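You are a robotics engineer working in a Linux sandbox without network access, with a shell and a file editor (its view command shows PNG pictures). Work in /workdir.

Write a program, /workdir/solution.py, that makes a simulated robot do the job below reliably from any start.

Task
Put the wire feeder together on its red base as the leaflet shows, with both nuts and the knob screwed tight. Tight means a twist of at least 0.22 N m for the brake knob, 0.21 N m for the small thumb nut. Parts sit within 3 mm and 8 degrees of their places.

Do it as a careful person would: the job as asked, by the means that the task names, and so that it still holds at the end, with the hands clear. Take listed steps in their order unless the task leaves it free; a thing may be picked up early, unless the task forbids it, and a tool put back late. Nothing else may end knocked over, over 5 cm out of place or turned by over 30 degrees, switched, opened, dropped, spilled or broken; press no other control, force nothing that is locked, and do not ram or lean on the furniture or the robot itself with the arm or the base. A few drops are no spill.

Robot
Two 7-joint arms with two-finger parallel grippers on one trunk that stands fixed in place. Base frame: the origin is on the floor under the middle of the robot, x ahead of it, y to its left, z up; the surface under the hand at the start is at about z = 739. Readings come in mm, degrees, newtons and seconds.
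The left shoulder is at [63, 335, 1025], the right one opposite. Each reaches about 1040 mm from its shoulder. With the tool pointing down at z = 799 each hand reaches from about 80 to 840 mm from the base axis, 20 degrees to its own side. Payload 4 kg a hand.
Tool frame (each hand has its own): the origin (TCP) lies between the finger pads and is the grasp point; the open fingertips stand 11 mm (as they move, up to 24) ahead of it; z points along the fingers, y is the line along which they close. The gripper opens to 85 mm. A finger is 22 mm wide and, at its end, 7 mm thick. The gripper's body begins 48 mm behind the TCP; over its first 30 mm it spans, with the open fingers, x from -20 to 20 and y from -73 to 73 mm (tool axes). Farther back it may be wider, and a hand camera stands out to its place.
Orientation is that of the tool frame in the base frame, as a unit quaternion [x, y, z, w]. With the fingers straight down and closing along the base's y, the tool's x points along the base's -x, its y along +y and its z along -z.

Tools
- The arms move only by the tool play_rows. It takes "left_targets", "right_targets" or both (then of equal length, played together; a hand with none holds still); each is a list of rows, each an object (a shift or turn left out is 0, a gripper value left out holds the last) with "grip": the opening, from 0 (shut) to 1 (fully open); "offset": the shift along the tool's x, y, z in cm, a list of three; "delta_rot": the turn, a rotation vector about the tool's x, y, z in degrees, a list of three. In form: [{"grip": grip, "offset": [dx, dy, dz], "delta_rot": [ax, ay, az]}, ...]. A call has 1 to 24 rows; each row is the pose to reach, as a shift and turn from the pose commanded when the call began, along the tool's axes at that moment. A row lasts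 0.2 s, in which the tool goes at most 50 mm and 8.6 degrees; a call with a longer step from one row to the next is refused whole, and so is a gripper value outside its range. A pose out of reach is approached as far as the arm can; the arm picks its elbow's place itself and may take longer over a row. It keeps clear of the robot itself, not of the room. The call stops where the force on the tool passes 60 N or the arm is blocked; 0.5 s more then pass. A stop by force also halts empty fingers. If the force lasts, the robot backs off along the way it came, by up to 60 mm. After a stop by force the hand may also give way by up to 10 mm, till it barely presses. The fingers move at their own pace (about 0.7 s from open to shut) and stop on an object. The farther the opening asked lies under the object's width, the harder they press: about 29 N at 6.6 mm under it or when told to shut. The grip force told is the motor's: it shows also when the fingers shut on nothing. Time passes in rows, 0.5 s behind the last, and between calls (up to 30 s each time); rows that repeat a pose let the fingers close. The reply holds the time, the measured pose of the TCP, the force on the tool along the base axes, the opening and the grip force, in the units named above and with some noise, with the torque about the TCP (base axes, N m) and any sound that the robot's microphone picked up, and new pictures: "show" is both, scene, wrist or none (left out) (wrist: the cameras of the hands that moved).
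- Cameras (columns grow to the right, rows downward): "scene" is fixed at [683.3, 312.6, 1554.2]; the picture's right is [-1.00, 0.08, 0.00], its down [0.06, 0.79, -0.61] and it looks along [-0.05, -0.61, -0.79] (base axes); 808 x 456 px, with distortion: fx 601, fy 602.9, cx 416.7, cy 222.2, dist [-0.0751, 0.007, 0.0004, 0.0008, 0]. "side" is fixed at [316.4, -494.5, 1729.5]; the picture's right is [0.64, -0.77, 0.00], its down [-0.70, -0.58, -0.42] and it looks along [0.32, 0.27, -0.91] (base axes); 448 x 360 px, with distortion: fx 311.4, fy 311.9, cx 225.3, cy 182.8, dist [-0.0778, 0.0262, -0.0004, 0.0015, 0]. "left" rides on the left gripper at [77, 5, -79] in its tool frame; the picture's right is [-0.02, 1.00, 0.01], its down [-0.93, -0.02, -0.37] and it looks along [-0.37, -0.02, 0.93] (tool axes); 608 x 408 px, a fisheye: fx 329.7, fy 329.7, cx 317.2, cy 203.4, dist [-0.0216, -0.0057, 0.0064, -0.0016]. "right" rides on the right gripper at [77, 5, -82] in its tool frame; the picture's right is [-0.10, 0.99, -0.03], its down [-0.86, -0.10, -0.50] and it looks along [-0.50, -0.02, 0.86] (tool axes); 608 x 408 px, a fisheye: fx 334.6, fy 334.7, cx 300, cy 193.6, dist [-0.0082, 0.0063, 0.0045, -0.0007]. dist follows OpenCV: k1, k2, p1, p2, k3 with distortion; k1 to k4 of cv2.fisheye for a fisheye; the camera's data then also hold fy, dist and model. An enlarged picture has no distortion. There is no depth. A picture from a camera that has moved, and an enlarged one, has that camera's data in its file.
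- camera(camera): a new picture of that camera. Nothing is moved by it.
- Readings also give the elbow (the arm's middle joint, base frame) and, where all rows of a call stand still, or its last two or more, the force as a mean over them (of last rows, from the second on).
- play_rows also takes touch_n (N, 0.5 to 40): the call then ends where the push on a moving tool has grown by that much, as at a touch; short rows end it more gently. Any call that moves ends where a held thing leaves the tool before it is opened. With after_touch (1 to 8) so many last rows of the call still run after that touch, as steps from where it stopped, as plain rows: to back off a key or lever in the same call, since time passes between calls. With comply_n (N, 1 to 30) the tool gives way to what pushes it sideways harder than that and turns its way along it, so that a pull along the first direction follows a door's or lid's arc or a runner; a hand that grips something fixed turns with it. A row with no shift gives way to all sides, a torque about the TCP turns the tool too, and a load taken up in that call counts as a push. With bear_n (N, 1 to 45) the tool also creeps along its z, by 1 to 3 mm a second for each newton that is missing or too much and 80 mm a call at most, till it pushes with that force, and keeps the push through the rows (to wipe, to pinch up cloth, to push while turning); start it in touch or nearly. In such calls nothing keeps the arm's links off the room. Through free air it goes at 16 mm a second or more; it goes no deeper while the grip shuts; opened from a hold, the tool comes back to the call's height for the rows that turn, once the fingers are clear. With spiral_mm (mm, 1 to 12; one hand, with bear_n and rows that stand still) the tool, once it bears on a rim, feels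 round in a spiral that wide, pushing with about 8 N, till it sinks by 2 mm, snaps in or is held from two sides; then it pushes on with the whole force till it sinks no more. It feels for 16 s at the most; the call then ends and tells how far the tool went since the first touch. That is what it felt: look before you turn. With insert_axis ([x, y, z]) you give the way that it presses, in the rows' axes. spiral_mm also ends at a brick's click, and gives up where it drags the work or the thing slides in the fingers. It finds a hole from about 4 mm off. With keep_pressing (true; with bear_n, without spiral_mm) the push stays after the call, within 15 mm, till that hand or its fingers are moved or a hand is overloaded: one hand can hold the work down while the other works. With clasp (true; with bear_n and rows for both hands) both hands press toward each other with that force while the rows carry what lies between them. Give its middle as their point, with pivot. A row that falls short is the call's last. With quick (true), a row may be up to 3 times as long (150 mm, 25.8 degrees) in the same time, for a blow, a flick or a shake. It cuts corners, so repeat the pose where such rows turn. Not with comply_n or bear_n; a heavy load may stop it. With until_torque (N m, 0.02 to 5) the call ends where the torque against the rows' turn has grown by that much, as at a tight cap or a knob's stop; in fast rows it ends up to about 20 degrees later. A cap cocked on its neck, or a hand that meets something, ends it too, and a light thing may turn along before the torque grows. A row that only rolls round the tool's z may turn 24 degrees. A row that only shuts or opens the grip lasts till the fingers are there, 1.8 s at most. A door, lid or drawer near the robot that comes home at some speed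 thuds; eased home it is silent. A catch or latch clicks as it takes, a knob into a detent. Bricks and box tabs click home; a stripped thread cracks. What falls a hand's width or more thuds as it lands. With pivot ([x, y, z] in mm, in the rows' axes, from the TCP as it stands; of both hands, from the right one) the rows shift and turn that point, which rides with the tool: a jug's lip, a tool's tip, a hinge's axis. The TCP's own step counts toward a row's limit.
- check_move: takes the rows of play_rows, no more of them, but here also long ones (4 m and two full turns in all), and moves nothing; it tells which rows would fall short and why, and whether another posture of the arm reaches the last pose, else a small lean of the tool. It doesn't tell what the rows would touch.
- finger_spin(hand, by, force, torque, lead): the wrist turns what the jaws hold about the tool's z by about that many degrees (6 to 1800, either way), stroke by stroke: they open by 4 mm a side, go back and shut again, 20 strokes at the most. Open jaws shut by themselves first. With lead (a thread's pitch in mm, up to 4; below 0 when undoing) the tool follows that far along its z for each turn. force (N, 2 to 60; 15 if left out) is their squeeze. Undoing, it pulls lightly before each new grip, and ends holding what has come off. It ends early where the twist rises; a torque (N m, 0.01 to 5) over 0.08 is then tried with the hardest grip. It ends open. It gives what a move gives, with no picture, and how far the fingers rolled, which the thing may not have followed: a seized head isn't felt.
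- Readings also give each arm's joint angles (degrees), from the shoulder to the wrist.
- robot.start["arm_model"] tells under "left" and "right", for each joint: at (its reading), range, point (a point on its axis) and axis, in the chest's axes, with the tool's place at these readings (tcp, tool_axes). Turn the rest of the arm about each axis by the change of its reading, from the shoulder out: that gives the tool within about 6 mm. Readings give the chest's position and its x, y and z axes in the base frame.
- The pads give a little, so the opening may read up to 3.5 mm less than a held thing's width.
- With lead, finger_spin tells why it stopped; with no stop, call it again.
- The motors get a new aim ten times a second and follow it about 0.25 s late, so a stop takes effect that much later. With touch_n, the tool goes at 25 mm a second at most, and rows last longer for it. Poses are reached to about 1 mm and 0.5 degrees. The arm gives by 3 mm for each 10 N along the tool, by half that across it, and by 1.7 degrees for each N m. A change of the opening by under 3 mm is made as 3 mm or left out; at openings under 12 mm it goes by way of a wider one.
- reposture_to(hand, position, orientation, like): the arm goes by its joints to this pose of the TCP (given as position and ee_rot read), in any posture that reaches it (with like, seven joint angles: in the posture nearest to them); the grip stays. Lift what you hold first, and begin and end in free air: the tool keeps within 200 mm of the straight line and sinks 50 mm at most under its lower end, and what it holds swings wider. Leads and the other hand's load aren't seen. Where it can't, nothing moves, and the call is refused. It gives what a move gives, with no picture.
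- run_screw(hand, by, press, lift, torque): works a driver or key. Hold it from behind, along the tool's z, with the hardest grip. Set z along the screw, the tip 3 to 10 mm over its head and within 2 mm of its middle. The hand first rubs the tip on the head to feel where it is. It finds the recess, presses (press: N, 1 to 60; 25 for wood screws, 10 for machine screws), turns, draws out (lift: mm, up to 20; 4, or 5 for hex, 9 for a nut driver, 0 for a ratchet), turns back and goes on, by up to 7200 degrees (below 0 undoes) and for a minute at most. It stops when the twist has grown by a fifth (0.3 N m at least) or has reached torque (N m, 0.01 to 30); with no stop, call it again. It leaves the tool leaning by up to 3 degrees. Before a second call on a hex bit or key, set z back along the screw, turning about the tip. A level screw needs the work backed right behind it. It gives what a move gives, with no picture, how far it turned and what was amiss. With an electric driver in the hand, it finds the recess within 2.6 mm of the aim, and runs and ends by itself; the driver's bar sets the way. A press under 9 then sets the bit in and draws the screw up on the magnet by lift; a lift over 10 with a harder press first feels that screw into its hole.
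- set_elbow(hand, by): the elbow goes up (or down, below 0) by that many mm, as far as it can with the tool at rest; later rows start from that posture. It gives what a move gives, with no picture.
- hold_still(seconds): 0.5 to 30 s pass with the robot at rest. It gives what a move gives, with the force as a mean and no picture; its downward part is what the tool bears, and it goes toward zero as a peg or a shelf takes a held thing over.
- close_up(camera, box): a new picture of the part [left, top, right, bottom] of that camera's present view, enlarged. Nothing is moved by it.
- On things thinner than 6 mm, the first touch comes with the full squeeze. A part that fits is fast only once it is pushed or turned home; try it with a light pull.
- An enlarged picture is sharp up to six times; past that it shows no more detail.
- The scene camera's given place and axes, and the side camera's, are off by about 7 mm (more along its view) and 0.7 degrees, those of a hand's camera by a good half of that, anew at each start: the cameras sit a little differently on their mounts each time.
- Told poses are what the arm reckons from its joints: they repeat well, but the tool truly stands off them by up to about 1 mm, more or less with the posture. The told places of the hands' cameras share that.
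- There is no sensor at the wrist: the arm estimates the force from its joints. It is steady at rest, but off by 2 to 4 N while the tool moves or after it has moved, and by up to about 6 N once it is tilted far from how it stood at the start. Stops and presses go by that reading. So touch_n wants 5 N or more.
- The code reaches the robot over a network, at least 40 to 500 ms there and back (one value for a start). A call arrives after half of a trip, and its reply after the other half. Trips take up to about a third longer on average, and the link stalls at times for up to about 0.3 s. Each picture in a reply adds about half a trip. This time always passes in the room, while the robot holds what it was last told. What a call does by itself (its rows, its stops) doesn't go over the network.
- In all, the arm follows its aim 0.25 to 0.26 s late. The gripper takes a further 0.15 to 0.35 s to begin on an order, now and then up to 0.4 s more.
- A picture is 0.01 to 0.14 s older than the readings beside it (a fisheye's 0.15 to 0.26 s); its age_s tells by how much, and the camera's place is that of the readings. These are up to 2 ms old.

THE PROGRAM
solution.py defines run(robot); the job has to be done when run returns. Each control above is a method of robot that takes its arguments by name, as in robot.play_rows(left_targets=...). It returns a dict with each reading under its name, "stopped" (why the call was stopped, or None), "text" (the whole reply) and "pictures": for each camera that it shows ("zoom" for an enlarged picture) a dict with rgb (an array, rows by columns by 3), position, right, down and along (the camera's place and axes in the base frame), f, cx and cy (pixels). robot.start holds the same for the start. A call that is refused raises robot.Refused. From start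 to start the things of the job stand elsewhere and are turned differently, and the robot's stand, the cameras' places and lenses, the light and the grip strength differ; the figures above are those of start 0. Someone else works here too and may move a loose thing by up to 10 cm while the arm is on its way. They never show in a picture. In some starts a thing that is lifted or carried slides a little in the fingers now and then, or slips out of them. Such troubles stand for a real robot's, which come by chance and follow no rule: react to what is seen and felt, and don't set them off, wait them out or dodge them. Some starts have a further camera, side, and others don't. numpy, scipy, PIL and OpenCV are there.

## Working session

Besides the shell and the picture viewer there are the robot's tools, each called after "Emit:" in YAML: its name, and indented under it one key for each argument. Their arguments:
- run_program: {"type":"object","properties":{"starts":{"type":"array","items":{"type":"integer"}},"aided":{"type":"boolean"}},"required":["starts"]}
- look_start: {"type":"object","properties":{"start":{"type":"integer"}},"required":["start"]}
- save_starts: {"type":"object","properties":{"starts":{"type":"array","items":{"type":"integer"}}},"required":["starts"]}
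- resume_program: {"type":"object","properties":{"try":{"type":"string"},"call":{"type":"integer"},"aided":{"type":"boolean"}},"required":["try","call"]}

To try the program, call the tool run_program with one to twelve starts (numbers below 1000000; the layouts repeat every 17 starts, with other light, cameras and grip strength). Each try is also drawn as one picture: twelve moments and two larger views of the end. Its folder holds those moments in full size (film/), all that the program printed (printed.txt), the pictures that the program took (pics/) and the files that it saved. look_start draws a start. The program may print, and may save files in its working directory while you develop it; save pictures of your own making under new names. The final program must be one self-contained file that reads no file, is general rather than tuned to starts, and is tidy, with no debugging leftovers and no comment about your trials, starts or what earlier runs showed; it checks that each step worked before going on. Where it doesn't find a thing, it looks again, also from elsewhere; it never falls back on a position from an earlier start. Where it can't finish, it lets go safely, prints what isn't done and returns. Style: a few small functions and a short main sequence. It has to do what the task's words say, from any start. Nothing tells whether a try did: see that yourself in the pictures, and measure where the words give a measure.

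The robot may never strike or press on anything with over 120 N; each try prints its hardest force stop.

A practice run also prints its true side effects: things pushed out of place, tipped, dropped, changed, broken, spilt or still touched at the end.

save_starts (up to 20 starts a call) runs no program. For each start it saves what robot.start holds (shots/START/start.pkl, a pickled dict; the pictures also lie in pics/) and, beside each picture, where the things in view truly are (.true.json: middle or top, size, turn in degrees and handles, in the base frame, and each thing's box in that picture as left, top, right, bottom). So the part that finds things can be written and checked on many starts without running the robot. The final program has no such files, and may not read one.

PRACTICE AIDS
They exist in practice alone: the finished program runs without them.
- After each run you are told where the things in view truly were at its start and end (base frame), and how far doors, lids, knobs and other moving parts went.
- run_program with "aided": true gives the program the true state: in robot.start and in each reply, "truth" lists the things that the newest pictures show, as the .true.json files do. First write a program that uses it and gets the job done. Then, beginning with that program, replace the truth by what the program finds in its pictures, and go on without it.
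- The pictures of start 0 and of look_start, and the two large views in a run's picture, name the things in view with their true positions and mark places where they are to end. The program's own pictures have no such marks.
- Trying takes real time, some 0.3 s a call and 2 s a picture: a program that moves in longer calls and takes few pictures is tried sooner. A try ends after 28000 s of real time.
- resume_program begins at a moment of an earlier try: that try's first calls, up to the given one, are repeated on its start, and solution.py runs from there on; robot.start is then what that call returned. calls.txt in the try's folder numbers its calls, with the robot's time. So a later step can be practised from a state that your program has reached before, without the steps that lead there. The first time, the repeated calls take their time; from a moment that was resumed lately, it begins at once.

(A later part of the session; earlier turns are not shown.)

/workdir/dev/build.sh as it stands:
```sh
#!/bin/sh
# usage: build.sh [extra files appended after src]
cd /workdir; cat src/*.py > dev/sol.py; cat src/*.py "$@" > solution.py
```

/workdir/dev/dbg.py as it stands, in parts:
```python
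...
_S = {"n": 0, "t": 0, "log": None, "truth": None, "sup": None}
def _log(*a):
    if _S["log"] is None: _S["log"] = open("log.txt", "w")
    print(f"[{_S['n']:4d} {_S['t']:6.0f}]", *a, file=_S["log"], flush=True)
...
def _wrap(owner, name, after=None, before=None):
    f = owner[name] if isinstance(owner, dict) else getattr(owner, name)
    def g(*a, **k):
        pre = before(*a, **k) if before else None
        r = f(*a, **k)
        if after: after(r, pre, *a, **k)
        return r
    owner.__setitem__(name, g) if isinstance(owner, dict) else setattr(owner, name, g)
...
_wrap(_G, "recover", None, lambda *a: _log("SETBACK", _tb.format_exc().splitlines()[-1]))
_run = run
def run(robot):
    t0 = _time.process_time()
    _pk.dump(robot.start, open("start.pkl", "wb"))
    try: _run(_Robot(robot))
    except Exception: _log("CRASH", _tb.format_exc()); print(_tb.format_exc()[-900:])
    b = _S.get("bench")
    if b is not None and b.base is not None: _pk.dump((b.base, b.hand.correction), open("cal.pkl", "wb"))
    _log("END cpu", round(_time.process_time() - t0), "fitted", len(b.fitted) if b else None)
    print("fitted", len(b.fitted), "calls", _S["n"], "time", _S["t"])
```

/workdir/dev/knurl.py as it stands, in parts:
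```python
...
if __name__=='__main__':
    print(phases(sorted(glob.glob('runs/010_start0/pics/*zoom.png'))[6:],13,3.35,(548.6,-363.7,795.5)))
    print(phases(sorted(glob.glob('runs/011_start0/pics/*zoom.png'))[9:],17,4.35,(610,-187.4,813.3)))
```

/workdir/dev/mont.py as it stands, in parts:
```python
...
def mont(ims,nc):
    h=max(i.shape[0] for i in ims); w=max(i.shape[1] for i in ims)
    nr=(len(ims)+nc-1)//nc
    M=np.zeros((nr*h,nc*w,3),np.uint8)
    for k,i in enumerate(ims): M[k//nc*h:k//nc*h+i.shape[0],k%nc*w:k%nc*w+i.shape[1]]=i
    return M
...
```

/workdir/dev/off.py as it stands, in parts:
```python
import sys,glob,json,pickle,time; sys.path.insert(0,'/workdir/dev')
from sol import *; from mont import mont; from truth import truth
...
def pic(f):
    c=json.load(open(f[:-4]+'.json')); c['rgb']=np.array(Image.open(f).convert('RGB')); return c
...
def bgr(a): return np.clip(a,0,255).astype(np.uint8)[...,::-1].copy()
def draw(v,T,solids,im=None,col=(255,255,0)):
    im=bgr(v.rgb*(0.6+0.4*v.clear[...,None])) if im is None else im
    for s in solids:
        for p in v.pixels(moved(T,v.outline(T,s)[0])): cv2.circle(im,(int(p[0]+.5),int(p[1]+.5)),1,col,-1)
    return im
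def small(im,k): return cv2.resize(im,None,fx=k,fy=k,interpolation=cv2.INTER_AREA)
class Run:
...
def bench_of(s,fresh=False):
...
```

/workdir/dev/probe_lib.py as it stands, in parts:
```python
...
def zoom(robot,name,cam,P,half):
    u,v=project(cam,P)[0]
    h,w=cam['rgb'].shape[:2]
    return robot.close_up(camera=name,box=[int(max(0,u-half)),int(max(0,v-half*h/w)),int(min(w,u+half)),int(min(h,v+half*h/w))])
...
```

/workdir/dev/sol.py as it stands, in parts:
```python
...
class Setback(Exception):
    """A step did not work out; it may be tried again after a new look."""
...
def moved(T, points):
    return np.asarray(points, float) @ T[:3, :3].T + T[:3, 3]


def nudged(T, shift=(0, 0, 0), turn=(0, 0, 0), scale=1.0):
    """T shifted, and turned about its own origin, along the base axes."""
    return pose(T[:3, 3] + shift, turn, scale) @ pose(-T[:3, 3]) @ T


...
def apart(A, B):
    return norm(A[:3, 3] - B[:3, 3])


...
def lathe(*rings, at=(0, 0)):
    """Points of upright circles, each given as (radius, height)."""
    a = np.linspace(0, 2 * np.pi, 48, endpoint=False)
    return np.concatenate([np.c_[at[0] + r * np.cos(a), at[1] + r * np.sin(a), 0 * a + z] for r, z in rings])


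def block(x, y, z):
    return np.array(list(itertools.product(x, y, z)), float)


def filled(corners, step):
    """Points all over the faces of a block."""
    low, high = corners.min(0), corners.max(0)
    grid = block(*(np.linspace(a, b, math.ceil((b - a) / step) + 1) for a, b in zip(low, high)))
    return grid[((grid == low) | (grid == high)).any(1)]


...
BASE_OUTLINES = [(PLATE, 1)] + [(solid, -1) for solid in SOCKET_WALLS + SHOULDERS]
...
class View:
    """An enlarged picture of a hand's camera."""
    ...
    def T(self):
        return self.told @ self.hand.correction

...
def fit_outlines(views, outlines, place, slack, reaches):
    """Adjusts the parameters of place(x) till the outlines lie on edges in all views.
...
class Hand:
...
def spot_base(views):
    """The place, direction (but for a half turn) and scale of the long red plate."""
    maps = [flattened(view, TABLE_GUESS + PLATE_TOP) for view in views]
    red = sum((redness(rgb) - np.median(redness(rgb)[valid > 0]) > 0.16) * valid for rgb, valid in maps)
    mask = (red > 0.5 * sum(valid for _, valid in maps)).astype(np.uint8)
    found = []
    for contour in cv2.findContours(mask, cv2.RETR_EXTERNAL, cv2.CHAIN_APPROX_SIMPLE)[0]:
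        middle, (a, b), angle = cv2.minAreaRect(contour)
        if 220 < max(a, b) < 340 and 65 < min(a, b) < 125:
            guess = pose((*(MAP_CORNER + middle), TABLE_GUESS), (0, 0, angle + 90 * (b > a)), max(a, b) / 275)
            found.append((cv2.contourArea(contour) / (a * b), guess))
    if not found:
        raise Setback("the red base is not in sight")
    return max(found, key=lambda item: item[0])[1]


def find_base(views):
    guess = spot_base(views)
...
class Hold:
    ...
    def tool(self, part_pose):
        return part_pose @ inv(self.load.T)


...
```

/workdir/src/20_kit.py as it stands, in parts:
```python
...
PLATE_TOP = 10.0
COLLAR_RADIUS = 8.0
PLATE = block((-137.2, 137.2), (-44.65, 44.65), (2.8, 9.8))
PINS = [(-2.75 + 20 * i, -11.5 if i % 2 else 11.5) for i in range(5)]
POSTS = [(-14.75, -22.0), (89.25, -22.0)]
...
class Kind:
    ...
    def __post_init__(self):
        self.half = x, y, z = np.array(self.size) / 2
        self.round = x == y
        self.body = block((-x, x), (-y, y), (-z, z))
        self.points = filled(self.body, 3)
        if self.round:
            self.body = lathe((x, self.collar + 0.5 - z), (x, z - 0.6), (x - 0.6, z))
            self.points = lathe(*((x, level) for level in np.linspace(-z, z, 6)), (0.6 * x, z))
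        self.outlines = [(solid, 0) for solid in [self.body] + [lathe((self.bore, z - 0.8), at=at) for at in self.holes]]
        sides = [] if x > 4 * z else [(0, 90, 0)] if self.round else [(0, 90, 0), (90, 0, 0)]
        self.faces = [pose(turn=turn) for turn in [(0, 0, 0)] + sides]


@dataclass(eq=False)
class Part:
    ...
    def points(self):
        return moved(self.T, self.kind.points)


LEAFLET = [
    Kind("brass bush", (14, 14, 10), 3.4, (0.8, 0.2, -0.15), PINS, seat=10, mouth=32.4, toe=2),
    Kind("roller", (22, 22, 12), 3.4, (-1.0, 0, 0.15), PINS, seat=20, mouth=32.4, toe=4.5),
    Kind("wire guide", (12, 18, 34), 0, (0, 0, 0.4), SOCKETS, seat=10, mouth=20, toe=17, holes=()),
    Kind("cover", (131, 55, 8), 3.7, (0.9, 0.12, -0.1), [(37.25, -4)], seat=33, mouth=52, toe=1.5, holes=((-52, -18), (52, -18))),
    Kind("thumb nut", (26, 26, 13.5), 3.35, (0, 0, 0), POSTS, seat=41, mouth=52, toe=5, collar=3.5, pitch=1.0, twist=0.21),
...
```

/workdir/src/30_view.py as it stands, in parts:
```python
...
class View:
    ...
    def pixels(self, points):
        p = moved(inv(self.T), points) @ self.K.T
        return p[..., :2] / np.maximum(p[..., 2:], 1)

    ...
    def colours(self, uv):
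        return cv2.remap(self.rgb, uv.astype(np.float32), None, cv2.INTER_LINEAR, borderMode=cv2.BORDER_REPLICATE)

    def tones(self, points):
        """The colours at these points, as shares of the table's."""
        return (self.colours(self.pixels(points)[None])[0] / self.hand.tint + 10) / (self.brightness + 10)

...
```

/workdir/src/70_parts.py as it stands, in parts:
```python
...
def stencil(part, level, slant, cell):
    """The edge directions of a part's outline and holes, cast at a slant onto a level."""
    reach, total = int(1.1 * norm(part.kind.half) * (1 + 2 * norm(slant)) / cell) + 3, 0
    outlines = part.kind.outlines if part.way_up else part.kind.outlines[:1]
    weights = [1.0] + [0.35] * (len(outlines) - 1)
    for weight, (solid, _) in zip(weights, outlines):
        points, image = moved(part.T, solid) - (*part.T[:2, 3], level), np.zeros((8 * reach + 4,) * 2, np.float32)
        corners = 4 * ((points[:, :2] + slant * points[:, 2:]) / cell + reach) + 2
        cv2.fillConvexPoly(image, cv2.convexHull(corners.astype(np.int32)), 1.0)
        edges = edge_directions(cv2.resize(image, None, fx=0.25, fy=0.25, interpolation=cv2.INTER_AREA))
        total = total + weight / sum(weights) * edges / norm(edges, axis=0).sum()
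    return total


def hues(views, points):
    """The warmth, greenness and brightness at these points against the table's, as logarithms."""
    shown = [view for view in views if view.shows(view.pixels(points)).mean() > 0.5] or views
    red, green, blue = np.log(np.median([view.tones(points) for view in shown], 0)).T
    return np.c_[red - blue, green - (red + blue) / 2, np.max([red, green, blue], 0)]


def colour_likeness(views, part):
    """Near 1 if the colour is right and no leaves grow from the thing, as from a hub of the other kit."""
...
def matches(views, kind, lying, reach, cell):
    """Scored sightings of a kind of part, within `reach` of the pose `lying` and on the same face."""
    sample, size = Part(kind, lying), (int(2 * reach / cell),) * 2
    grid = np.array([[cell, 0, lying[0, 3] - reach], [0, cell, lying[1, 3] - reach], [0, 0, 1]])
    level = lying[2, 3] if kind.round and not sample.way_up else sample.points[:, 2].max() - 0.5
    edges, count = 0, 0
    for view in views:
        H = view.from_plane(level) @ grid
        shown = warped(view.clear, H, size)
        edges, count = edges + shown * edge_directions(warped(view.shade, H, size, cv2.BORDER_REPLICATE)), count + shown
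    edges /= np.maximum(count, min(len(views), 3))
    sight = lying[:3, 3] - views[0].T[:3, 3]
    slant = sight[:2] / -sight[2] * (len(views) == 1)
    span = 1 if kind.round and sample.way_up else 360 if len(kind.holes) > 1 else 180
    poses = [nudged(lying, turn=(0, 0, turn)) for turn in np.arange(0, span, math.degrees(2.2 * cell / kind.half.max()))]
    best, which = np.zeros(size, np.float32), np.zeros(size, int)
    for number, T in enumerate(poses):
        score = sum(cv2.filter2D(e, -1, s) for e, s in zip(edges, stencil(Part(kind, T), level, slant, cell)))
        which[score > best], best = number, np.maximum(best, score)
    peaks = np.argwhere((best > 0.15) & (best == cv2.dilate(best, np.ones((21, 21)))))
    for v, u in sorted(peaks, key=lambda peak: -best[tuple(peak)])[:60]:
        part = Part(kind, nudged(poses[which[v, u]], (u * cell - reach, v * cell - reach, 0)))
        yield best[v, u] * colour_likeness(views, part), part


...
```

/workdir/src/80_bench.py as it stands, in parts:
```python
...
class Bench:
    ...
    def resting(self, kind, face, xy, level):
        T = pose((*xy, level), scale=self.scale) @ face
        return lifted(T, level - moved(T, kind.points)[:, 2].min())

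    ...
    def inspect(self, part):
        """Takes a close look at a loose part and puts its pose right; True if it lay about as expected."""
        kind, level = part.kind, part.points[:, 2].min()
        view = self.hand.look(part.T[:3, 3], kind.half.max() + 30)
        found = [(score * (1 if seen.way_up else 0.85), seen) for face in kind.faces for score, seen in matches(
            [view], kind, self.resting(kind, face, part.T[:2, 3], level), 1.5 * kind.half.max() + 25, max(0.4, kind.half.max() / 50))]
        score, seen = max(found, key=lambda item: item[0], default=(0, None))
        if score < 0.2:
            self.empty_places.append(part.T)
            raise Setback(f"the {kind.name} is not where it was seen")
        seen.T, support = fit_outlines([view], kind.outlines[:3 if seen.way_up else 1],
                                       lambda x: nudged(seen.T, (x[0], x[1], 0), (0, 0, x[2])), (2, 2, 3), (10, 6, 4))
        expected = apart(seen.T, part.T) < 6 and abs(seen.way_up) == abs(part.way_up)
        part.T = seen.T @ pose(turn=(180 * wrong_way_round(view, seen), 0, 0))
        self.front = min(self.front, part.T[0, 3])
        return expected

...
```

View /workdir/view/a.png

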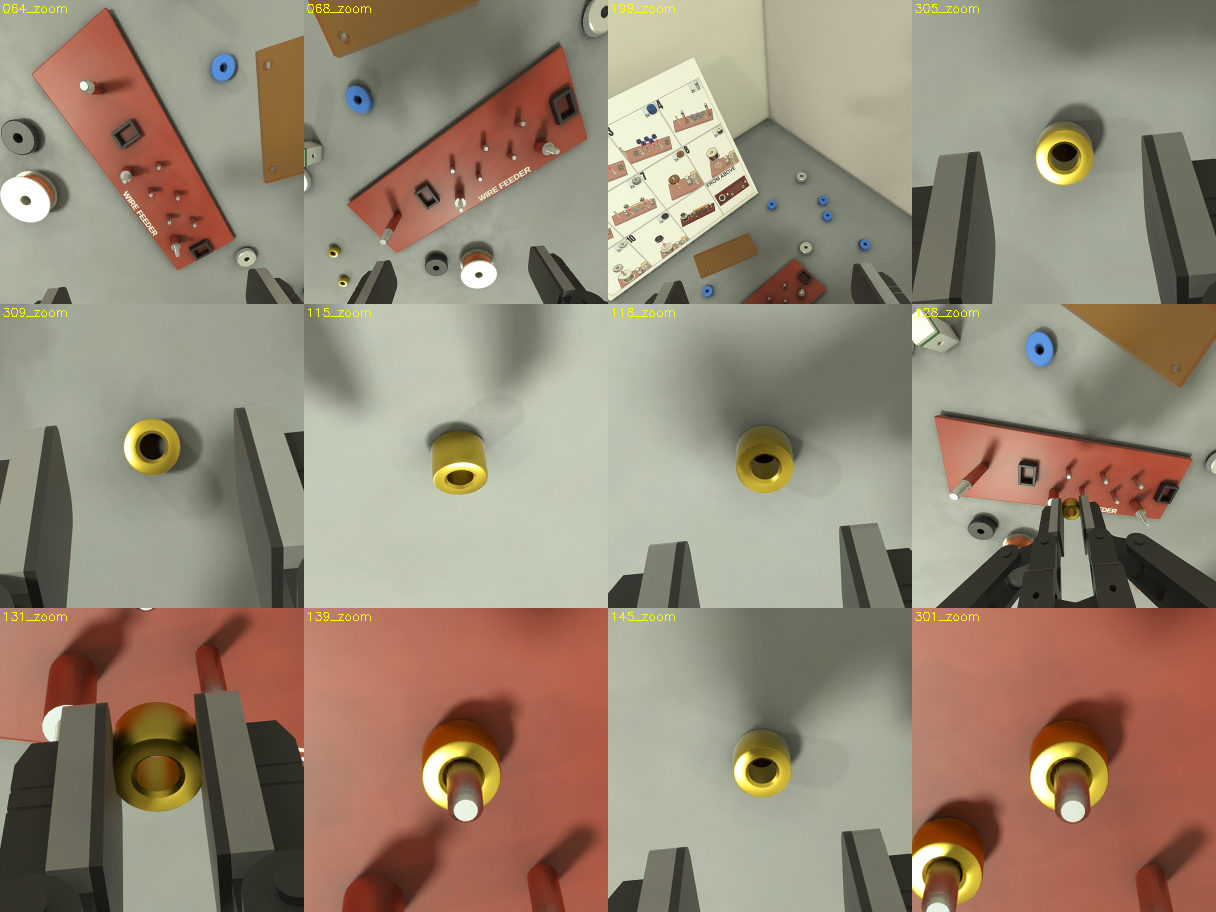

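```bash
cd /workdir && python3 - <<'EOF'
import re
p='src/80_bench.py'; s=open(p).read()
a=s.index("        found = [(score * (1 if seen.way_up"); b=s.index("        expected = apart(seen.T")
s=s[:a]+'''        found = []
        for face in kind.faces:
            lying = self.resting(kind, face, part.T[:2, 3], level)
            for _, seen in matches([view], kind, lying, 1.5 * kind.half.max() + 25, max(0.4, kind.half.max() / 50))[:3]:
                seen.T, support = fit_outlines([view], seen.outlines, lambda x: nudged(seen.T, (x[0], x[1], 0), (0, 0, x[2])),
                                               (2, 2, 3), (16, 10, 6, 4))
                found.append((support[0] + 0.1 * seen.way_up * support[-1] - apart(seen.T, part.T) / 250, seen))
        merit, seen = max(found, key=lambda item: item[0], default=(0, None))
        if merit < 0.55:
            self.empty_places.append(part.T)
            raise Setback(f"the {kind.name} is not where it was seen")
'''+s[b:]
open(p,'w').write(s)
p='src/70_parts.py'; s=open(p).read()
s=s.replace('''    for v, u in sorted(peaks, key=lambda peak: -best[tuple(peak)])[:60]:
        part = Part(kind, nudged(poses[which[v, u]], (u * cell - reach, v * cell - reach, 0)))
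        yield best[v, u] * colour_likeness(views, part), part
''','''    found = []
    for v, u in sorted(peaks, key=lambda peak: -best[tuple(peak)])[:60]:
        part = Part(kind, nudged(poses[which[v, u]], (u * cell - reach, v * cell - reach, 0)))
        found.append((best[v, u] * colour_likeness(views, part), part))
    return sorted((item for item in found if item[0] > 0.12), key=lambda item: -item[0])
''').replace('''    outlines = part.kind.outlines if part.way_up else part.kind.outlines[:1]
    weights = [1.0] + [0.35] * (len(outlines) - 1)
    for weight, (solid, _) in zip(weights, outlines):''','''    weights = [1.0] + [0.35] * (len(part.outlines) - 1)
    for weight, (solid, _) in zip(weights, part.outlines):''')
open(p,'w').write(s)
p='src/20_kit.py'; s=open(p).read()
s=s.replace('''        return moved(self.T, self.kind.points)
''','''        return moved(self.T, self.kind.points)

    @property
    def outlines(self):
        return self.kind.outlines if self.way_up else self.kind.outlines[:1]
''')
open(p,'w').write(s)
p='dev/dbg.py'; s=open(p).read()
s=s.replace('_run = run\n','''_LOOKS = []
def _note_look(v, p, h, *a):
    import sys
    f = sys._getframe(2); b = _S["bench"]; L = f.f_locals
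    pk = lambda q: (LEAFLET.index(q.kind), q.T.copy()) if q is not None else None
    _LOOKS.append(dict(why=f.f_code.co_name, call=_S["n"], width=h.width, correction=h.correction, tint=h.tint, doubt=h.doubt, base=b.base, part=pk(L.get("part")), seat=L.get("seat"),
                       load=pk(b.hold.load) if b.hold else None, fitted=[pk(q) for q in b.fitted], truth=_S["rep"].get("truth")))
_wrap(Hand, "look", _note_look)
_run = run
''').replace('''    _log("END cpu"''','''    _pk.dump(_LOOKS, open("looks.pkl", "wb"))
    _log("END cpu"''').replace("""f"[{_S['n']:4d} {_S['t']:6.0f}]\"""","""f"[{_S['n']:4d} {_S['t']:4.0f} z{len(_LOOKS) - 1}]\"""")
open(p,'w').write(s)
EOF
cat >> dev/off.py <<'EOF'
def looks(d,why=None):
    r=Run(d); L=pickle.load(open(d+'/looks.pkl','rb')); out=[]
    files=sorted(r.files,key=lambda f:int(os.path.basename(f).split('_')[0]))
    for i,(l,f) in enumerate(zip(L,files)):
        if why is None or l['why']==why or (not isinstance(why,str) and i in why):
            h=Hand(r,'right'); h.width,h.correction,h.tint,h.doubt=l['width'],l['correction'],l['tint'],l['doubt']
            mk=lambda q:Part(LEAFLET[q[0]],q[1].copy()) if q else None
            l=dict(l,i=i,view=View(h,pic(f)),hand=h,part=mk(l['part']),load=mk(l['load']),fitted=[mk(q) for q in l['fitted']],file=f); yield l
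EOF
cat > dev/z.py <<'EOF'
# z.py run cols scale idx...
import sys,glob,os,cv2; sys.path.insert(0,'/workdir/dev')
from mont import mont
d=glob.glob('/workdir/runs/'+sys.argv[1])[0]
F=sorted(glob.glob(d+'/pics/*zoom.png'),key=lambda f:int(os.path.basename(f).split('_')[0])); ims=[]
for k in map(int,sys.argv[4:]):
    i=cv2.imread(F[k]); i=cv2.resize(i,None,fx=float(sys.argv[3]),fy=float(sys.argv[3]),interpolation=cv2.INTER_AREA); cv2.putText(i,str(k),(2,12),0,0.4,(0,255,255),1); ims.append(i)
cv2.imwrite('/workdir/view/a.png',mont(ims,int(sys.argv[2])))
EOF
dev/build.sh dev/dbg.py && python3 -c "import solution"
```

```text
(no output)
```

Emit:
run_program:
  starts: [0]

```text
start 0: the program ran to its end; ended at 1217 s after 663 calls; force stops 0; side effects: none; picture: runs/017_start0/film.png
truly, at the start (base frame, mm): feeder base middle [590.0, -281.0, 776.0], turned -102.0 degrees; cork brake ring middle [347.0, -423.0, 744.0], turned 24.0 degrees; feed spool middle [472.0, -200.0, 754.0], turned 144.0 degrees; wide pressure ring middle [725.0, -140.0, 744.0], turned -93.0 degrees; brass bush middle [898.0, -39.0, 744.0], turned 69.0 degrees; grooved roller middle [709.0, -262.0, 745.0], turned -45.0 degrees; brass bush middle [601.0, -31.0, 744.0], turned 10.0 degrees; grooved roller middle [727.0, -512.0, 745.0], turned 156.0 degrees; brass bush middle [640.0, -75.0, 744.0], turned 81.0 degrees; grooved roller middle [633.0, -592.0, 745.0], turned 120.0 degrees; brass bush middle [473.0, -509.0, 744.0], turned -50.0 degrees; grooved roller middle [602.0, -559.0, 745.0], turned -139.0 degrees; brass bush middle [838.0, -50.0, 744.0], turned -97.0 degrees; grooved roller middle [498.0, -540.0, 745.0], turned 80.0 degrees; wire guide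 middle [725.0, -18.0, 756.0], turned 47.0 degrees; wire guide middle [720.0, -185.0, 756.0], turned -156.0 degrees
truly, at the end (base frame, mm): feeder base middle [589.0, -280.0, 776.0], turned -102.0 degrees; cork brake ring middle [347.0, -423.0, 744.0], turned 24.0 degrees; feed spool middle [472.0, -200.0, 754.0], turned 144.0 degrees; wide pressure ring middle [725.0, -140.0, 744.0], turned -93.0 degrees; brass bush middle [584.0, -359.0, 754.0], turned 14.0 degrees; grooved roller middle [566.0, -334.0, 765.0], turned 11.0 degrees; brass bush middle [575.0, -295.0, 754.0], turned 29.0 degrees; grooved roller middle [584.0, -359.0, 765.0], turned 152.0 degrees; brass bush middle [593.0, -320.0, 754.0], turned 31.0 degrees; grooved roller middle [593.0, -319.0, 765.0], turned 57.0 degrees; brass bush middle [602.0, -280.0, 754.0], turned -24.0 degrees; grooved roller middle [575.0, -295.0, 765.0], turned -114.0 degrees; brass bush middle [566.0, -334.0, 754.0], turned -91.0 degrees; grooved roller middle [601.0, -280.0, 765.0], turned 108.0 degrees; wire guide middle [563.0, -400.0, 766.0], turned 78.0 degrees; wire guide middle [600.0, -234.0, 766.0], turned -102.0 degrees
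brass bush: the brass bush is not where it was seen
thumb nut: the thumb nut is not where it was seen
thumb nut: the thumb nut is not where it was seen
thumb nut: the thumb nut is not where it was seen
thumb nut: the thumb nut is not where it was seen
thumb nut: the thumb nut is not where it was seen
fitted 14 calls 663 time 1216.5
```

```bash
cd /workdir && cut -c1-200 runs/017_start0/log.txt | grep -v "take tilt 0" | sed -n '8,200p' | cut -c7- | sed 's/  */ /g'
```

```text
 162 z22] BRASS BUSH (17.25, -11.5)
 169 z23] inspect [600.98 -30.86 743.91] moved [-1.02 -0.86 0. ] up 1 sup [0.7] True
 184 z24] base d [-0.04 -0.12] 0.0 sup [0.99 0.95 0.73 0.83 0. ] True
 185 z25] load d [-0.04 -0.03 -0. ] [-0. -0. 0.] sup [0.97 0.94] w -0.1 None
 192 z25] put_on: over seat -0.23
 197 z26] height -0.47 sup [0.42 0.65]
 197 z26] BRASS BUSH (37.25, 11.5)
 205 z27] SETBACK <run_path>.Setback: the brass bush is not where it was seen
 208 z27] BRASS BUSH (37.25, 11.5)
 266 z41] survey base [ 589.81 -280.66 738.87] -102.31 1.0081 parts bush(838,-50) bush(898,-39) bush(731,-90) roller(633,-591) roller(602,-559) roller(727,-511) roller(710,-262) roller(498,-540
 290 z42] inspect [730.33 -90.03 743.91] moved [-0.67 -0.03 0. ] up 1 sup [0.45] True
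 302 z43] base d [-0.3 0.54] 0.02 sup [0.9 0.37 0.35 0.71 0.71] True
 304 z44] load d [-0.15 -0.01 0. ] [-0. 0. 0.] sup [1. 0.98] w -0.1 None
 311 z44] put_on: over seat -0.23
 315 z45] height -0.54 sup [0.81 0.7 ]
 315 z45] BRASS BUSH (57.25, -11.5)
 324 z46] inspect [837.33 -49.78 743.91] moved [-0.67 0.22 0. ] up 1 sup [0.61] True
 324 z46] take tilt 20 open 14.0 q [ 21. 77. 0. 23. 3. 59. -10.]
 334 z46] set_down [473.23 10. 744.21] 1
 351 z47] inspect [473.7 9.65 743.91] moved [ 0.48 -0.35 0. ] up 1 sup [0.54] True
 363 z48] base d [ 0.19 -0.04] 0.09 sup [0.92 0.51 0.42 0.42 1. ] True
 364 z49] load d [-0.19 -0.02 0. ] [ 0. 0. -0.] sup [0.99 0.96] w -0.1 None
 371 z49] put_on: over seat 0.27
 376 z50] height 0.03 sup [0.81 0.7 ]
 376 z50] BRASS BUSH (77.25, 11.5)
 383 z51] inspect [897.44 -38.89 743.91] moved [-0.56 0.11 0. ] up 1 sup [0.56] True
 383 z51] take tilt 35 open 14.0 q [19. 75. 0. 35. 0. 35. -0.]
 391 z51] set_down [473.23 10. 744.21] 1
 418 z52] inspect [473.61 9.42 743.91] moved [ 0.38 -0.58 0. ] up 1 sup [0.53] True
 430 z53] base d [-0.05 -0.25] -0.08 sup [0.9 0.54 0.55 0.67 0. ] True
 432 z54] load d [-0.46 0.03 -0. ] [ 0. -0. -0.] sup [1. 0.96] w -0.5 None
 438 z54] put_on: over seat -0.03
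 443 z55] height -0.11 sup [0.86 0.61]
 443 z55] ROLLER (-2.75, 11.5)
 448 z56] inspect [ 498.23 -539.54 744.91] moved [0.23 0.46 0. ] up 1 sup [0.39] True
 460 z57] base d [-0.02 0.31] 0.0 sup [0.93 0.24 0.48 0. 0.67] True
 461 z58] load d [-0.14 -0.02 -0. ] [-0. -0. -0.] sup [0.99 1. ] w -0.1 None
 467 z58] put_on: over seat 0.34
 471 z59] height 0.12 sup [1. 0.8]
 471 z59] ROLLER (17.25, -11.5)
 478 z60] inspect [ 601.66 -558.38 744.91] moved [-0.34 0.62 0. ] up 1 sup [0.41] True
 490 z61] base d [ 0.09 -0.33] 0.08 sup [0.9 0.33 0.45 0.75 0.83] True
 491 z62] load d [-0.25 -0.04 0. ] [-0. 0. -0.] sup [0.97 1. ] w -0.1 None
 497 z62] put_on: over seat -0.16
 502 z63] height -0.16 sup [0.99 0.9 ]
 502 z63] ROLLER (37.25, 11.5)
 508 z64] inspect [ 632.93 -590.98 744.91] moved [-0.07 0.02 0. ] up 1 sup [0.36] True
 523 z65] base d [0.11 0.42] -0.08 sup [0.96 1. 0.93 0. 0.79] True
 524 z66] load d [0.2 0.01 0. ] [0. 0. 0.] sup [0.98 1. ] w -0.5 None
 530 z66] put_on: over seat 0.44
 535 z67] height 0.93 sup [0.99 0.88]
 535 z67] ROLLER (57.25, -11.5)
 543 z68] inspect [ 708.99 -261.87 744.91] moved [-1.01 0.13 0. ] up 1 sup [0.45] True
 558 z69] base d [-0.18 -0.39] 0.07 sup [1. 0.78 0. 0.92 0. ] True
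 560 z70] load d [ 0.59 -0. 0. ] [ 0. -0. 0.] sup [0.99 1. ] w -0.2 None
 566 z70] put_on: over seat 0.44
 571 z71] height 0.23 sup [1. 0.78]
 571 z71] ROLLER (77.25, 11.5)
 579 z72] inspect [ 727.19 -511.24 744.91] moved [ 0.19 -0.24 0. ] up 1 sup [0.43] True
 592 z73] base d [0.31 0.24] -0.11 sup [0.95 0.33 0.82 0. 0.81] True
 594 z74] load d [ 0.55 -0.01 0. ] [ 0. -0. 0.] sup [0.96 0.95] w -0.2 None
 600 z74] put_on: over seat 0.34
 605 z75] height 0.44 sup [0.97 0.65]
 605 z75] WIRE GUIDE (-46.75, 0.0)
 611 z76] inspect [ 720.31 -184.61 756. ] moved [ 0.31 -0.61 0. ] up 1 sup [0.48] True
 625 z77] base d [-0.26 0.03] 0.03 sup [0.93 0.69 0.62 0.83 0.88] True
 626 z78] load d [-1.12 0.05 0. ] [-0. 0. 0.] sup [0.66] w -0.1 None
 634 z79] base d [-0.02 0.04] -0.0 sup [0.92 0.72 0.62 0.83 0.83] True
 635 z80] load d [ 0. -0.03 0. ] [-0. -0. -0.] sup [0.64] w -0.1 None
 643 z80] stop: play_rows stopped in row 10 (right hand): it sank and bears again, or is held from two sides; the commanded pose is now the measured one [ 599.8 -234.7 790.4] [0.1 0.9 0.4]
 644 z80] put_on: over seat 0.06
 649 z81] height -1.02 sup [0.81]
 649 z81] WIRE GUIDE (121.25, 0.0)
 657 z82] inspect [725.07 -18.01 756. ] moved [ 0.07 -0.01 0. ] up 1 sup [0.31] True
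 657 z82] take tilt 10 open 14.0 q [23. 66. 0. 44. -5. 61. 25.]
 668 z82] set_down [473.23 10. 756.3 ] 1
 683 z83] inspect [473.36 10.14 756. ] moved [0.13 0.14 0. ] up 1 sup [0.42] True
 698 z84] base d [-0.39 -0.22] 0.0 sup [1. 0. 0.48 0. 0.83] True
 700 z85] load d [-1.18 0.03 0. ] [0. 0. 0.] sup [0.51] w -0.1 None
 706 z85] put_on: over seat 0.86
 711 z86] height -0.7 sup [0.7]
 711 z86] COVER (37.25, -4)
 717 z87] inspect [ 733.41 -346.51 742.9 ] moved [-0.19 0.62 0. ] up 1 sup [1. 0.92 0.92] True
 731 z88] base d [ 0.01 -0.26] -0.06 sup [1. 1. 0. 0. 0.] True
 732 z89] load d [-0.13 -0.14 -0. ] [-0. -0. 0.] sup [0.98 0.96 0.96] w 1.0 None
 738 z89] put_on: over seat 0.43
 742 z90] height 1.52 sup [0.93 0.75 1. ]
 742 z90] THUMB NUT (-14.75, -22.0)
 752 z91] SETBACK <run_path>.Setback: the thumb nut is not where it was seen
 756 z91] THUMB NUT (-14.75, -22.0)
 812 z104] survey base [ 589.83 -280.63 738.87] -102.27 1.0081 parts nut(715,-623) nut(598,-459) ring(347,-423) spool(472,-200) ring(725,-140) knob(517,-157)
 826 z105] SETBACK <run_path>.Setback: the thumb nut is not where it was seen
 829 z105] THUMB NUT (-14.75, -22.0)
 890 z119] survey base [ 589.79 -280.63 738.87] -102.28 1.0081 parts nut(715,-623) nut(598,-459) ring(347,-423) spool(472,-200) ring(725,-140) knob(518,-157)
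 905 z120] inspect [ 597.82 -459.17 745.67] moved [-0.18 -0.17 0. ] up 1 sup [0. 0.93] True
 921 z121] base d [-0.39 0.3 ] 0.02 sup [1. 0.45 0. 0. 0. ] True
 923 z122] load d [ 0.56 -0.04 -0. ] [-0. -0. 0.] sup [0.85 0.88] w -0.2 None
 928 z122] stop: play_rows stopped in row 4 (right hand): the force on the tool changed by as much as was asked; the commanded pose now lies on the row's line, as far along as the tool go [ 5
 928 z122] put_on: over seat 5.11
 932 z122] stroke 0.02 z 814.0 F [1.9, 1.1, -1.8] w 26.0 q [ 40.8 55.6 61.4 91.8 -52.9 65.5 -83.8]
 939 z122] stroke -0.13 z 813.2 F [-0.5, -0.2, 0.1] w 25.6 q [ 40.8 55.6 61.2 91.7 -52.6 65.4 -83.8]
 947 z122] stroke -0.1 z 813.0 F [1.0, -0.1, 0.1] w 25.6 q [ 40.9 55.8 61.4 91.7 -52.7 65.6 -83.7]
 954 z122] stroke -0.12 z 812.6 F [1.5, 1.0, -0.3] w 25.6 q [ 40.8 55.7 61.3 91.9 -53.1 65.4 -83.4]
 960 z122] stroke -0.11 z 811.9 F [0.3, 1.9, 0.4] w 25.6 q [ 40.7 55.8 61.3 91.8 -53.1 65.5 -83.6]
 968 z122] stroke -0.17 z 811.2 F [1.6, 1.5, 1.2] w 25.6 q [ 40.7 55.8 61.1 91.9 -53.1 65.3 -83.6]
 974 z122] stroke -0.16 z 810.7 F [2.4, 1.1, 0.1] w 25.6 q [ 40.7 55.9 61.2 91.9 -53.3 65.4 -83.6]
 981 z122] stroke -0.12 z 810.4 F [0.9, 0.6, 0.7] w 25.6 q [ 40.7 56.1 61.3 91.7 -53.2 65.6 -83.6]
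 988 z122] stroke -0.18 z 809.9 F [1.8, 1.7, 0.0] w 25.6 q [ 40.6 55.9 61. 91.9 -53.3 65.2 -83.2]
 995 z122] stroke -0.02 z 809.8 F [-2.3, 0.6, 1.4] w 26.0 q [ 40.8 56. 61.1 91.9 -53.1 65.1 -83.3]
1001 z122] stroke -0.04 z 810.3 F [-0.3, 0.8, 3.0] w 26.0 q [ 40.7 56. 61.2 91.7 -52.9 65.4 -83.4]
1008 z122] stroke 0.15 z 810.7 F [0.4, 3.0, 4.0] w 26.0 q [ 40.7 55.9 61.1 91.8 -53.1 65.3 -83.5]
1015 z122] stroke 0.0 z 810.5 F [0.2, 1.9, 2.6] w 26.0 q [ 40.5 55.9 61. 91.9 -53.2 65.3 -83.3]
1022 z122] stroke 0.07 z 810.6 F [1.9, 2.1, 0.9] w 26.0 q [ 40.7 55.9 60.8 91.6 -52.7 65.2 -83.8]
1028 z122] stroke 0.12 z 810.6 F [-1.4, 0.5, 2.6] w 26.0 q [ 40.6 55.8 60.9 91.9 -53.1 65.1 -83.2]
1036 z122] stroke -0.08 z 810.5 F [1.0, 1.0, 0.1] w 26.0 q [ 40.4 55.8 60.8 91.7 -53. 65.3 -83.1]
1042 z122] stroke 0.0 z 810.6 F [0.1, 2.2, 0.2] w 25.6 q [ 40.6 55.7 60.8 92. -53. 64.9 -83.1]
1048 z123] height 1.41 sup [0.94 0.97]
1048 z123] THUMB NUT (89.25, -22.0)
1057 z124] SETBACK <run_path>.Setback: the thumb nut is not where it was seen
1060 z124] THUMB NUT (89.25, -22.0)
1122 z138] survey base [ 589.58 -280.24 738.87] -102.32 1.0081 parts nut(715,-623) ring(346,-423) spool(472,-200) ring(725,-140) knob(518,-157)
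1138 z139] SETBACK <run_path>.Setback: the thumb nut is not where it was seen
1142 z139] THUMB NUT (89.25, -22.0)
1198 z152] survey base [ 589.62 -280.42 738.87] -102.33 1.0081 parts nut(715,-623) ring(346,-423) spool(472,-200) ring(725,-140) knob(518,-157)
1214 z153] SETBACK <run_path>.Setback: the thumb nut is not where it was seen
1216 z153] END cpu 116 fitted 14
```

```bash
cd /workdir && python3 dev/z.py '017*' 4 0.55 76 78 81 85 89 90 91 120 122 123 124 139
```

```text
(no output)
```

View /workdir/view/a.png

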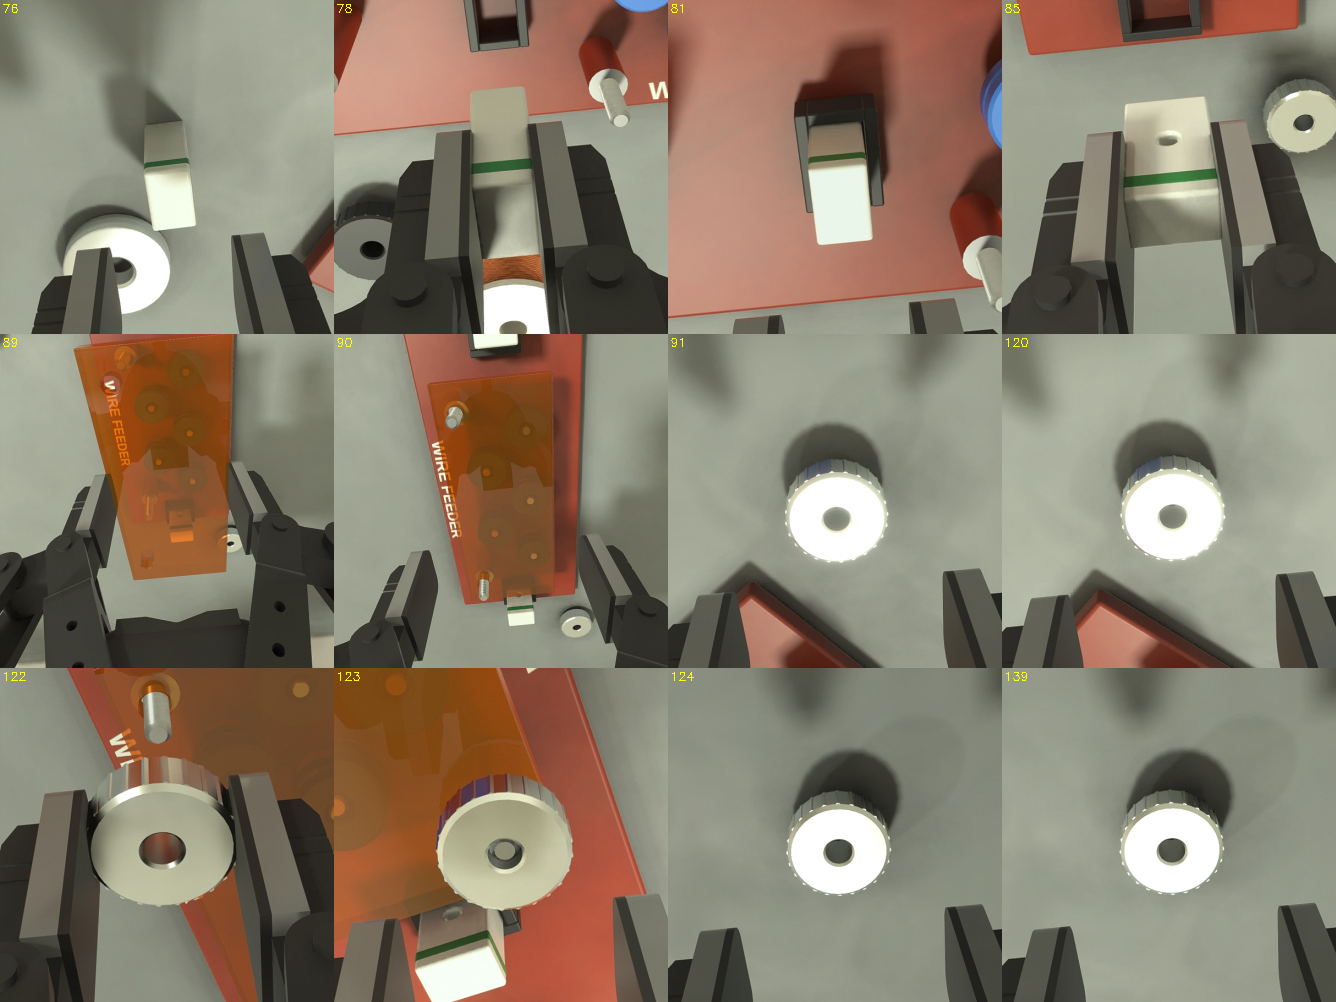

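```bash
cd /workdir && cat > dev/t_ov.py <<'EOF'
# overlays: t_ov.py run cols scale idx...
import sys; sys.path.insert(0,'/workdir/dev')
from off import *
d=glob.glob('/workdir/runs/'+sys.argv[1])[0]; ims=[]
for l in looks(d,list(map(int,sys.argv[4:]))):
    v=l['view']; im=bgr(v.rgb*(0.7+0.3*v.clear[...,None]))
    if l['load']: draw(v,v.tool@l['load'].T,[s for s,_ in l['load'].outlines],im,(255,0,255))
    if l['part']: draw(v,l['part'].T,[s for s,_ in l['part'].outlines],im,(0,0,255) if l['why']=='inspect' else (0,255,0))
    if l['base'] is not None: draw(v,l['base'],[s for s,_ in BASE_OUTLINES],im,(255,255,0))
    im=small(im,float(sys.argv[3])); cv2.putText(im,f"{l['i']} {l['why']}",(2,12),0,0.4,(0,255,255),1); ims.append(im)
cv2.imwrite('/workdir/view/a.png',mont(ims,int(sys.argv[2])))
EOF
python3 dev/t_ov.py '017*' 3 0.75 76 78 81 83 85 90; grep -n -A14 "^[0-9]* 625" runs/017_start0/calls.txt | head -20
```

```text
355:355 625.0 s hold_still
356:356 625.2 s close_up
357-357 626.5 s hold_still
358-358 626.6 s close_up
359-359 629.4 s play_rows
360-360 631.5 s play_rows
361-361 632.8 s play_rows
362-362 634.0 s hold_still
363-363 634.1 s close_up
364-364 635.4 s hold_still
365-365 635.6 s close_up
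366-366 638.4 s play_rows
367-367 640.5 s play_rows
368-368 643.0 s play_rows
369-369 644.1 s play_rows
370-370 645.4 s play_rows
```

View /workdir/view/a.png

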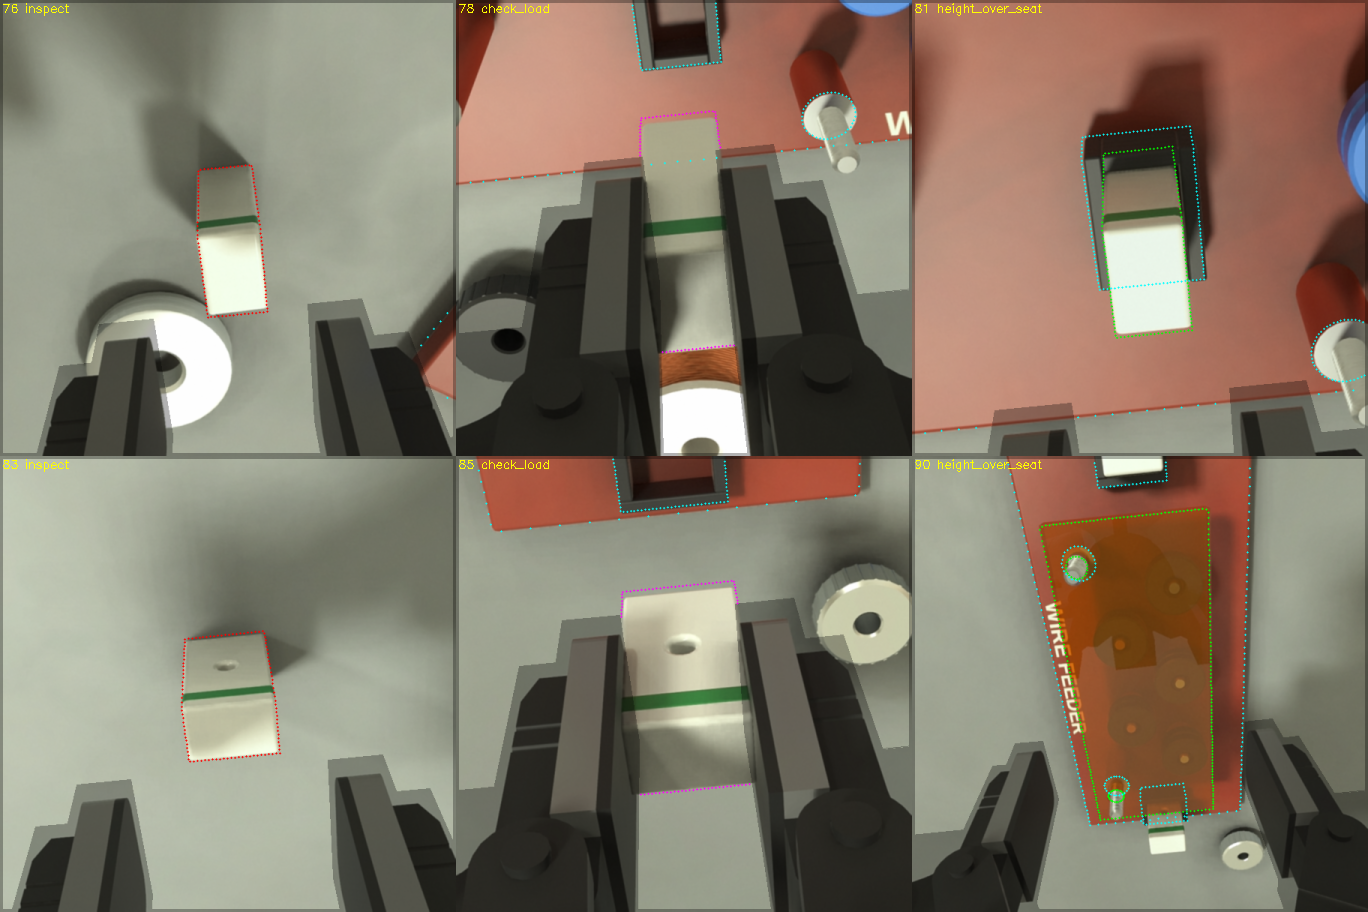

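```bash
cd /workdir && python3 - <<'EOF'
p='src/20_kit.py'; s=open(p).read()
s=s.replace('''        self.body = block((-x, x), (-y, y), (-z, z))
        self.points = filled(self.body, 3)
        if self.round:
            self.body = lathe((x, self.collar + 0.5 - z), (x, z - 0.6), (x - 0.6, z))
            self.points = lathe(*((x, level) for level in np.linspace(-z, z, 6)), (0.6 * x, z))
        self.outlines = [(solid, 0) for solid in [self.body] + ''','''        if self.round:
            body = lathe((x, self.collar + BEVEL - z), (x, z - BEVEL), (x - BEVEL, z))
            self.points = lathe(*((x, level) for level in np.linspace(-z, z, 6)), (0.6 * x, z))
        else:
            corners = block((-x, x), (-y, y), (-z, z))
            body = np.concatenate([corners - BEVEL * np.sign(corners) * cut for cut in 1 - np.eye(3)])
            self.points = filled(corners, 3)
        self.outlines = [(solid, 0) for solid in [body] + ''').replace("COLLAR_RADIUS = 8.0\n","COLLAR_RADIUS = 8.0\nBEVEL = 0.6\n")
open(p,'w').write(s)
p='src/30_view.py'; s=open(p).read()
s=s.replace("return (self.colours(self.pixels(points)[None])[0] / self.hand.tint + 10) / (self.brightness + 10)","return (np.minimum(self.colours(self.pixels(points)[None])[0] / self.hand.tint, 255) + 10) / (self.brightness + 10)")
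open(p,'w').write(s)
p='src/70_parts.py'; s=open(p).read()
s=s.replace("np.max([red, green, blue], 0)]","np.max([red, green, blue], 0).clip(max=0.4)]")
open(p,'w').write(s)
EOF
grep -n "\.body" src/*.py; dev/build.sh dev/dbg.py; cat > /tmp/t.py <<'EOF'
import sys; sys.path.insert(0,'/workdir/dev')
from off import *
hand,base,V=load(12); b=bench_of(12); k=LEAFLET[0]
print(base[:3,3])
for face in k.faces:
  for sc,p in matches(V[:14],k,b.resting(k,face,(650,-160),b.table),650,1)[:9]: print(round(sc,2),p.T[:3,3],round(apart(p.T,base)),moved(inv(base),p.T[:3,3]))
ALL=pickle.load(open('/workdir/data/all.pkl','rb')); print(ALL[12])
for s in range(17):
    bb=pickle.load(open(f'/workdir/data/{s}/cal.pkl','rb'))[0]
    print(s,[int(norm(ALL[s][k.name]-bb[:2,3],axis=1).max()) for k in LEAFLET])
EOF
python3 /tmp/t.py
```

```text
[ 622.34 -289.32  744.95]
0.42 [740.  -14.  749.7] 299 [-312.99   33.16    5.  ]
0.4 [ 476.  -475.   749.7] 236 [231.79 -89.68   5.  ]
0.37 [ 717.  -257.   749.7] 100 [-61.71  85.13   5.  ]
0.36 [ 453.  -321.   749.7] 172 [  84.16 -160.37    5.  ]
0.25 [ 793.  -633.   749.7] 384 [292.62 277.66   5.  ]
0.2 [993.  198.  749.7] 612 [-604.18  221.89    5.  ]
0.19 [ 508.  -261.   749.7] 118 [   6.87 -123.64    5.  ]
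0.17 [ 575.  -171.   749.7] 128 [-104.26  -84.13    5.  ]
0.16 [ 548.  -272.   749.7] 76 [  5.57 -80.05   5.  ]
0.34 [ 577.  -163.   751.6] 134 [-112.92  -84.59    7.  ]
0.32 [ 548.  -274.   751.6] 76 [  7.58 -79.43   7.  ]
0.3 [738.  -12.  751.6] 301 [-314.38   30.54    7.  ]
0.3 [ 476.  -472.   751.6] 234 [228.78 -90.61   7.  ]
0.3 [ 714.  -257.   751.6] 97 [-60.79  82.11   7.  ]
0.28 [ 509.  -264.   751.6] 116 [   9.58 -121.71    7.  ]
0.26 [ 453.  -319.   751.6] 172 [  82.15 -160.99    7.  ]
0.23 [ 789.  -627.   751.6] 377 [287.82 271.78   7.  ]
0.22 [869.  451.  751.6] 780 [-820.09   19.13    7.  ]
{'brass bush': array([[ 452., -321.],
       [ 476., -474.],
       [ 716., -256.],
       [ 738.,  -13.],
       [ 792., -631.]]), 'roller': array([[ 473., -378.],
       [ 565., -622.],
       [ 652.,  -10.],
       [ 670., -660.],
       [ 695., -564.]]), 'wire guide': array([[ 728., -347.],
       [ 847., -142.]]), 'cover': array([[ 543.65, -213.95]]), 'thumb nut': array([[ 722., -205.],
       [ 781., -279.]]), 'cork ring': array([[ 514., -336.]]), 'spool': array([[ 756., -158.]]), 'pressure ring': array([[527., -87.]]), 'brake knob': array([[ 799., -454.]])}
0 [391, 314, 295, 158, 364, 281, 142, 195, 143]
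1 [281, 411, 499, 221, 310, 255, 310, 211, 252]
2 [339, 212, 138, 140, 367, 296, 228, 190, 267]
3 [314, 330, 311, 212, 282, 144, 389, 263, 436]
4 [443, 292, 274, 164, 392, 235, 128, 251, 132]
5 [314, 368, 243, 153, 166, 188, 359, 230, 346]
6 [448, 334, 303, 246, 319, 444, 304, 382, 302]
7 [250, 375, 264, 319, 277, 198, 110, 318, 257]
8 [321, 396, 195, 218, 197, 201, 121, 107, 215]
9 [296, 358, 250, 156, 368, 383, 363, 265, 245]
10 [285, 279, 311, 307, 235, 234, 367, 264, 178]
11 [412, 367, 292, 136, 322, 137, 320, 217, 241]
12 [381, 373, 268, 108, 158, 117, 187, 223, 241]
13 [369, 296, 213, 195, 292, 136, 377, 415, 353]
14 [290, 382, 237, 109, 347, 215, 262, 110, 106]
15 [315, 288, 233, 136, 295, 362, 321, 244, 208]
16 [331, 334, 287, 197, 347, 286, 190, 125, 221]
```

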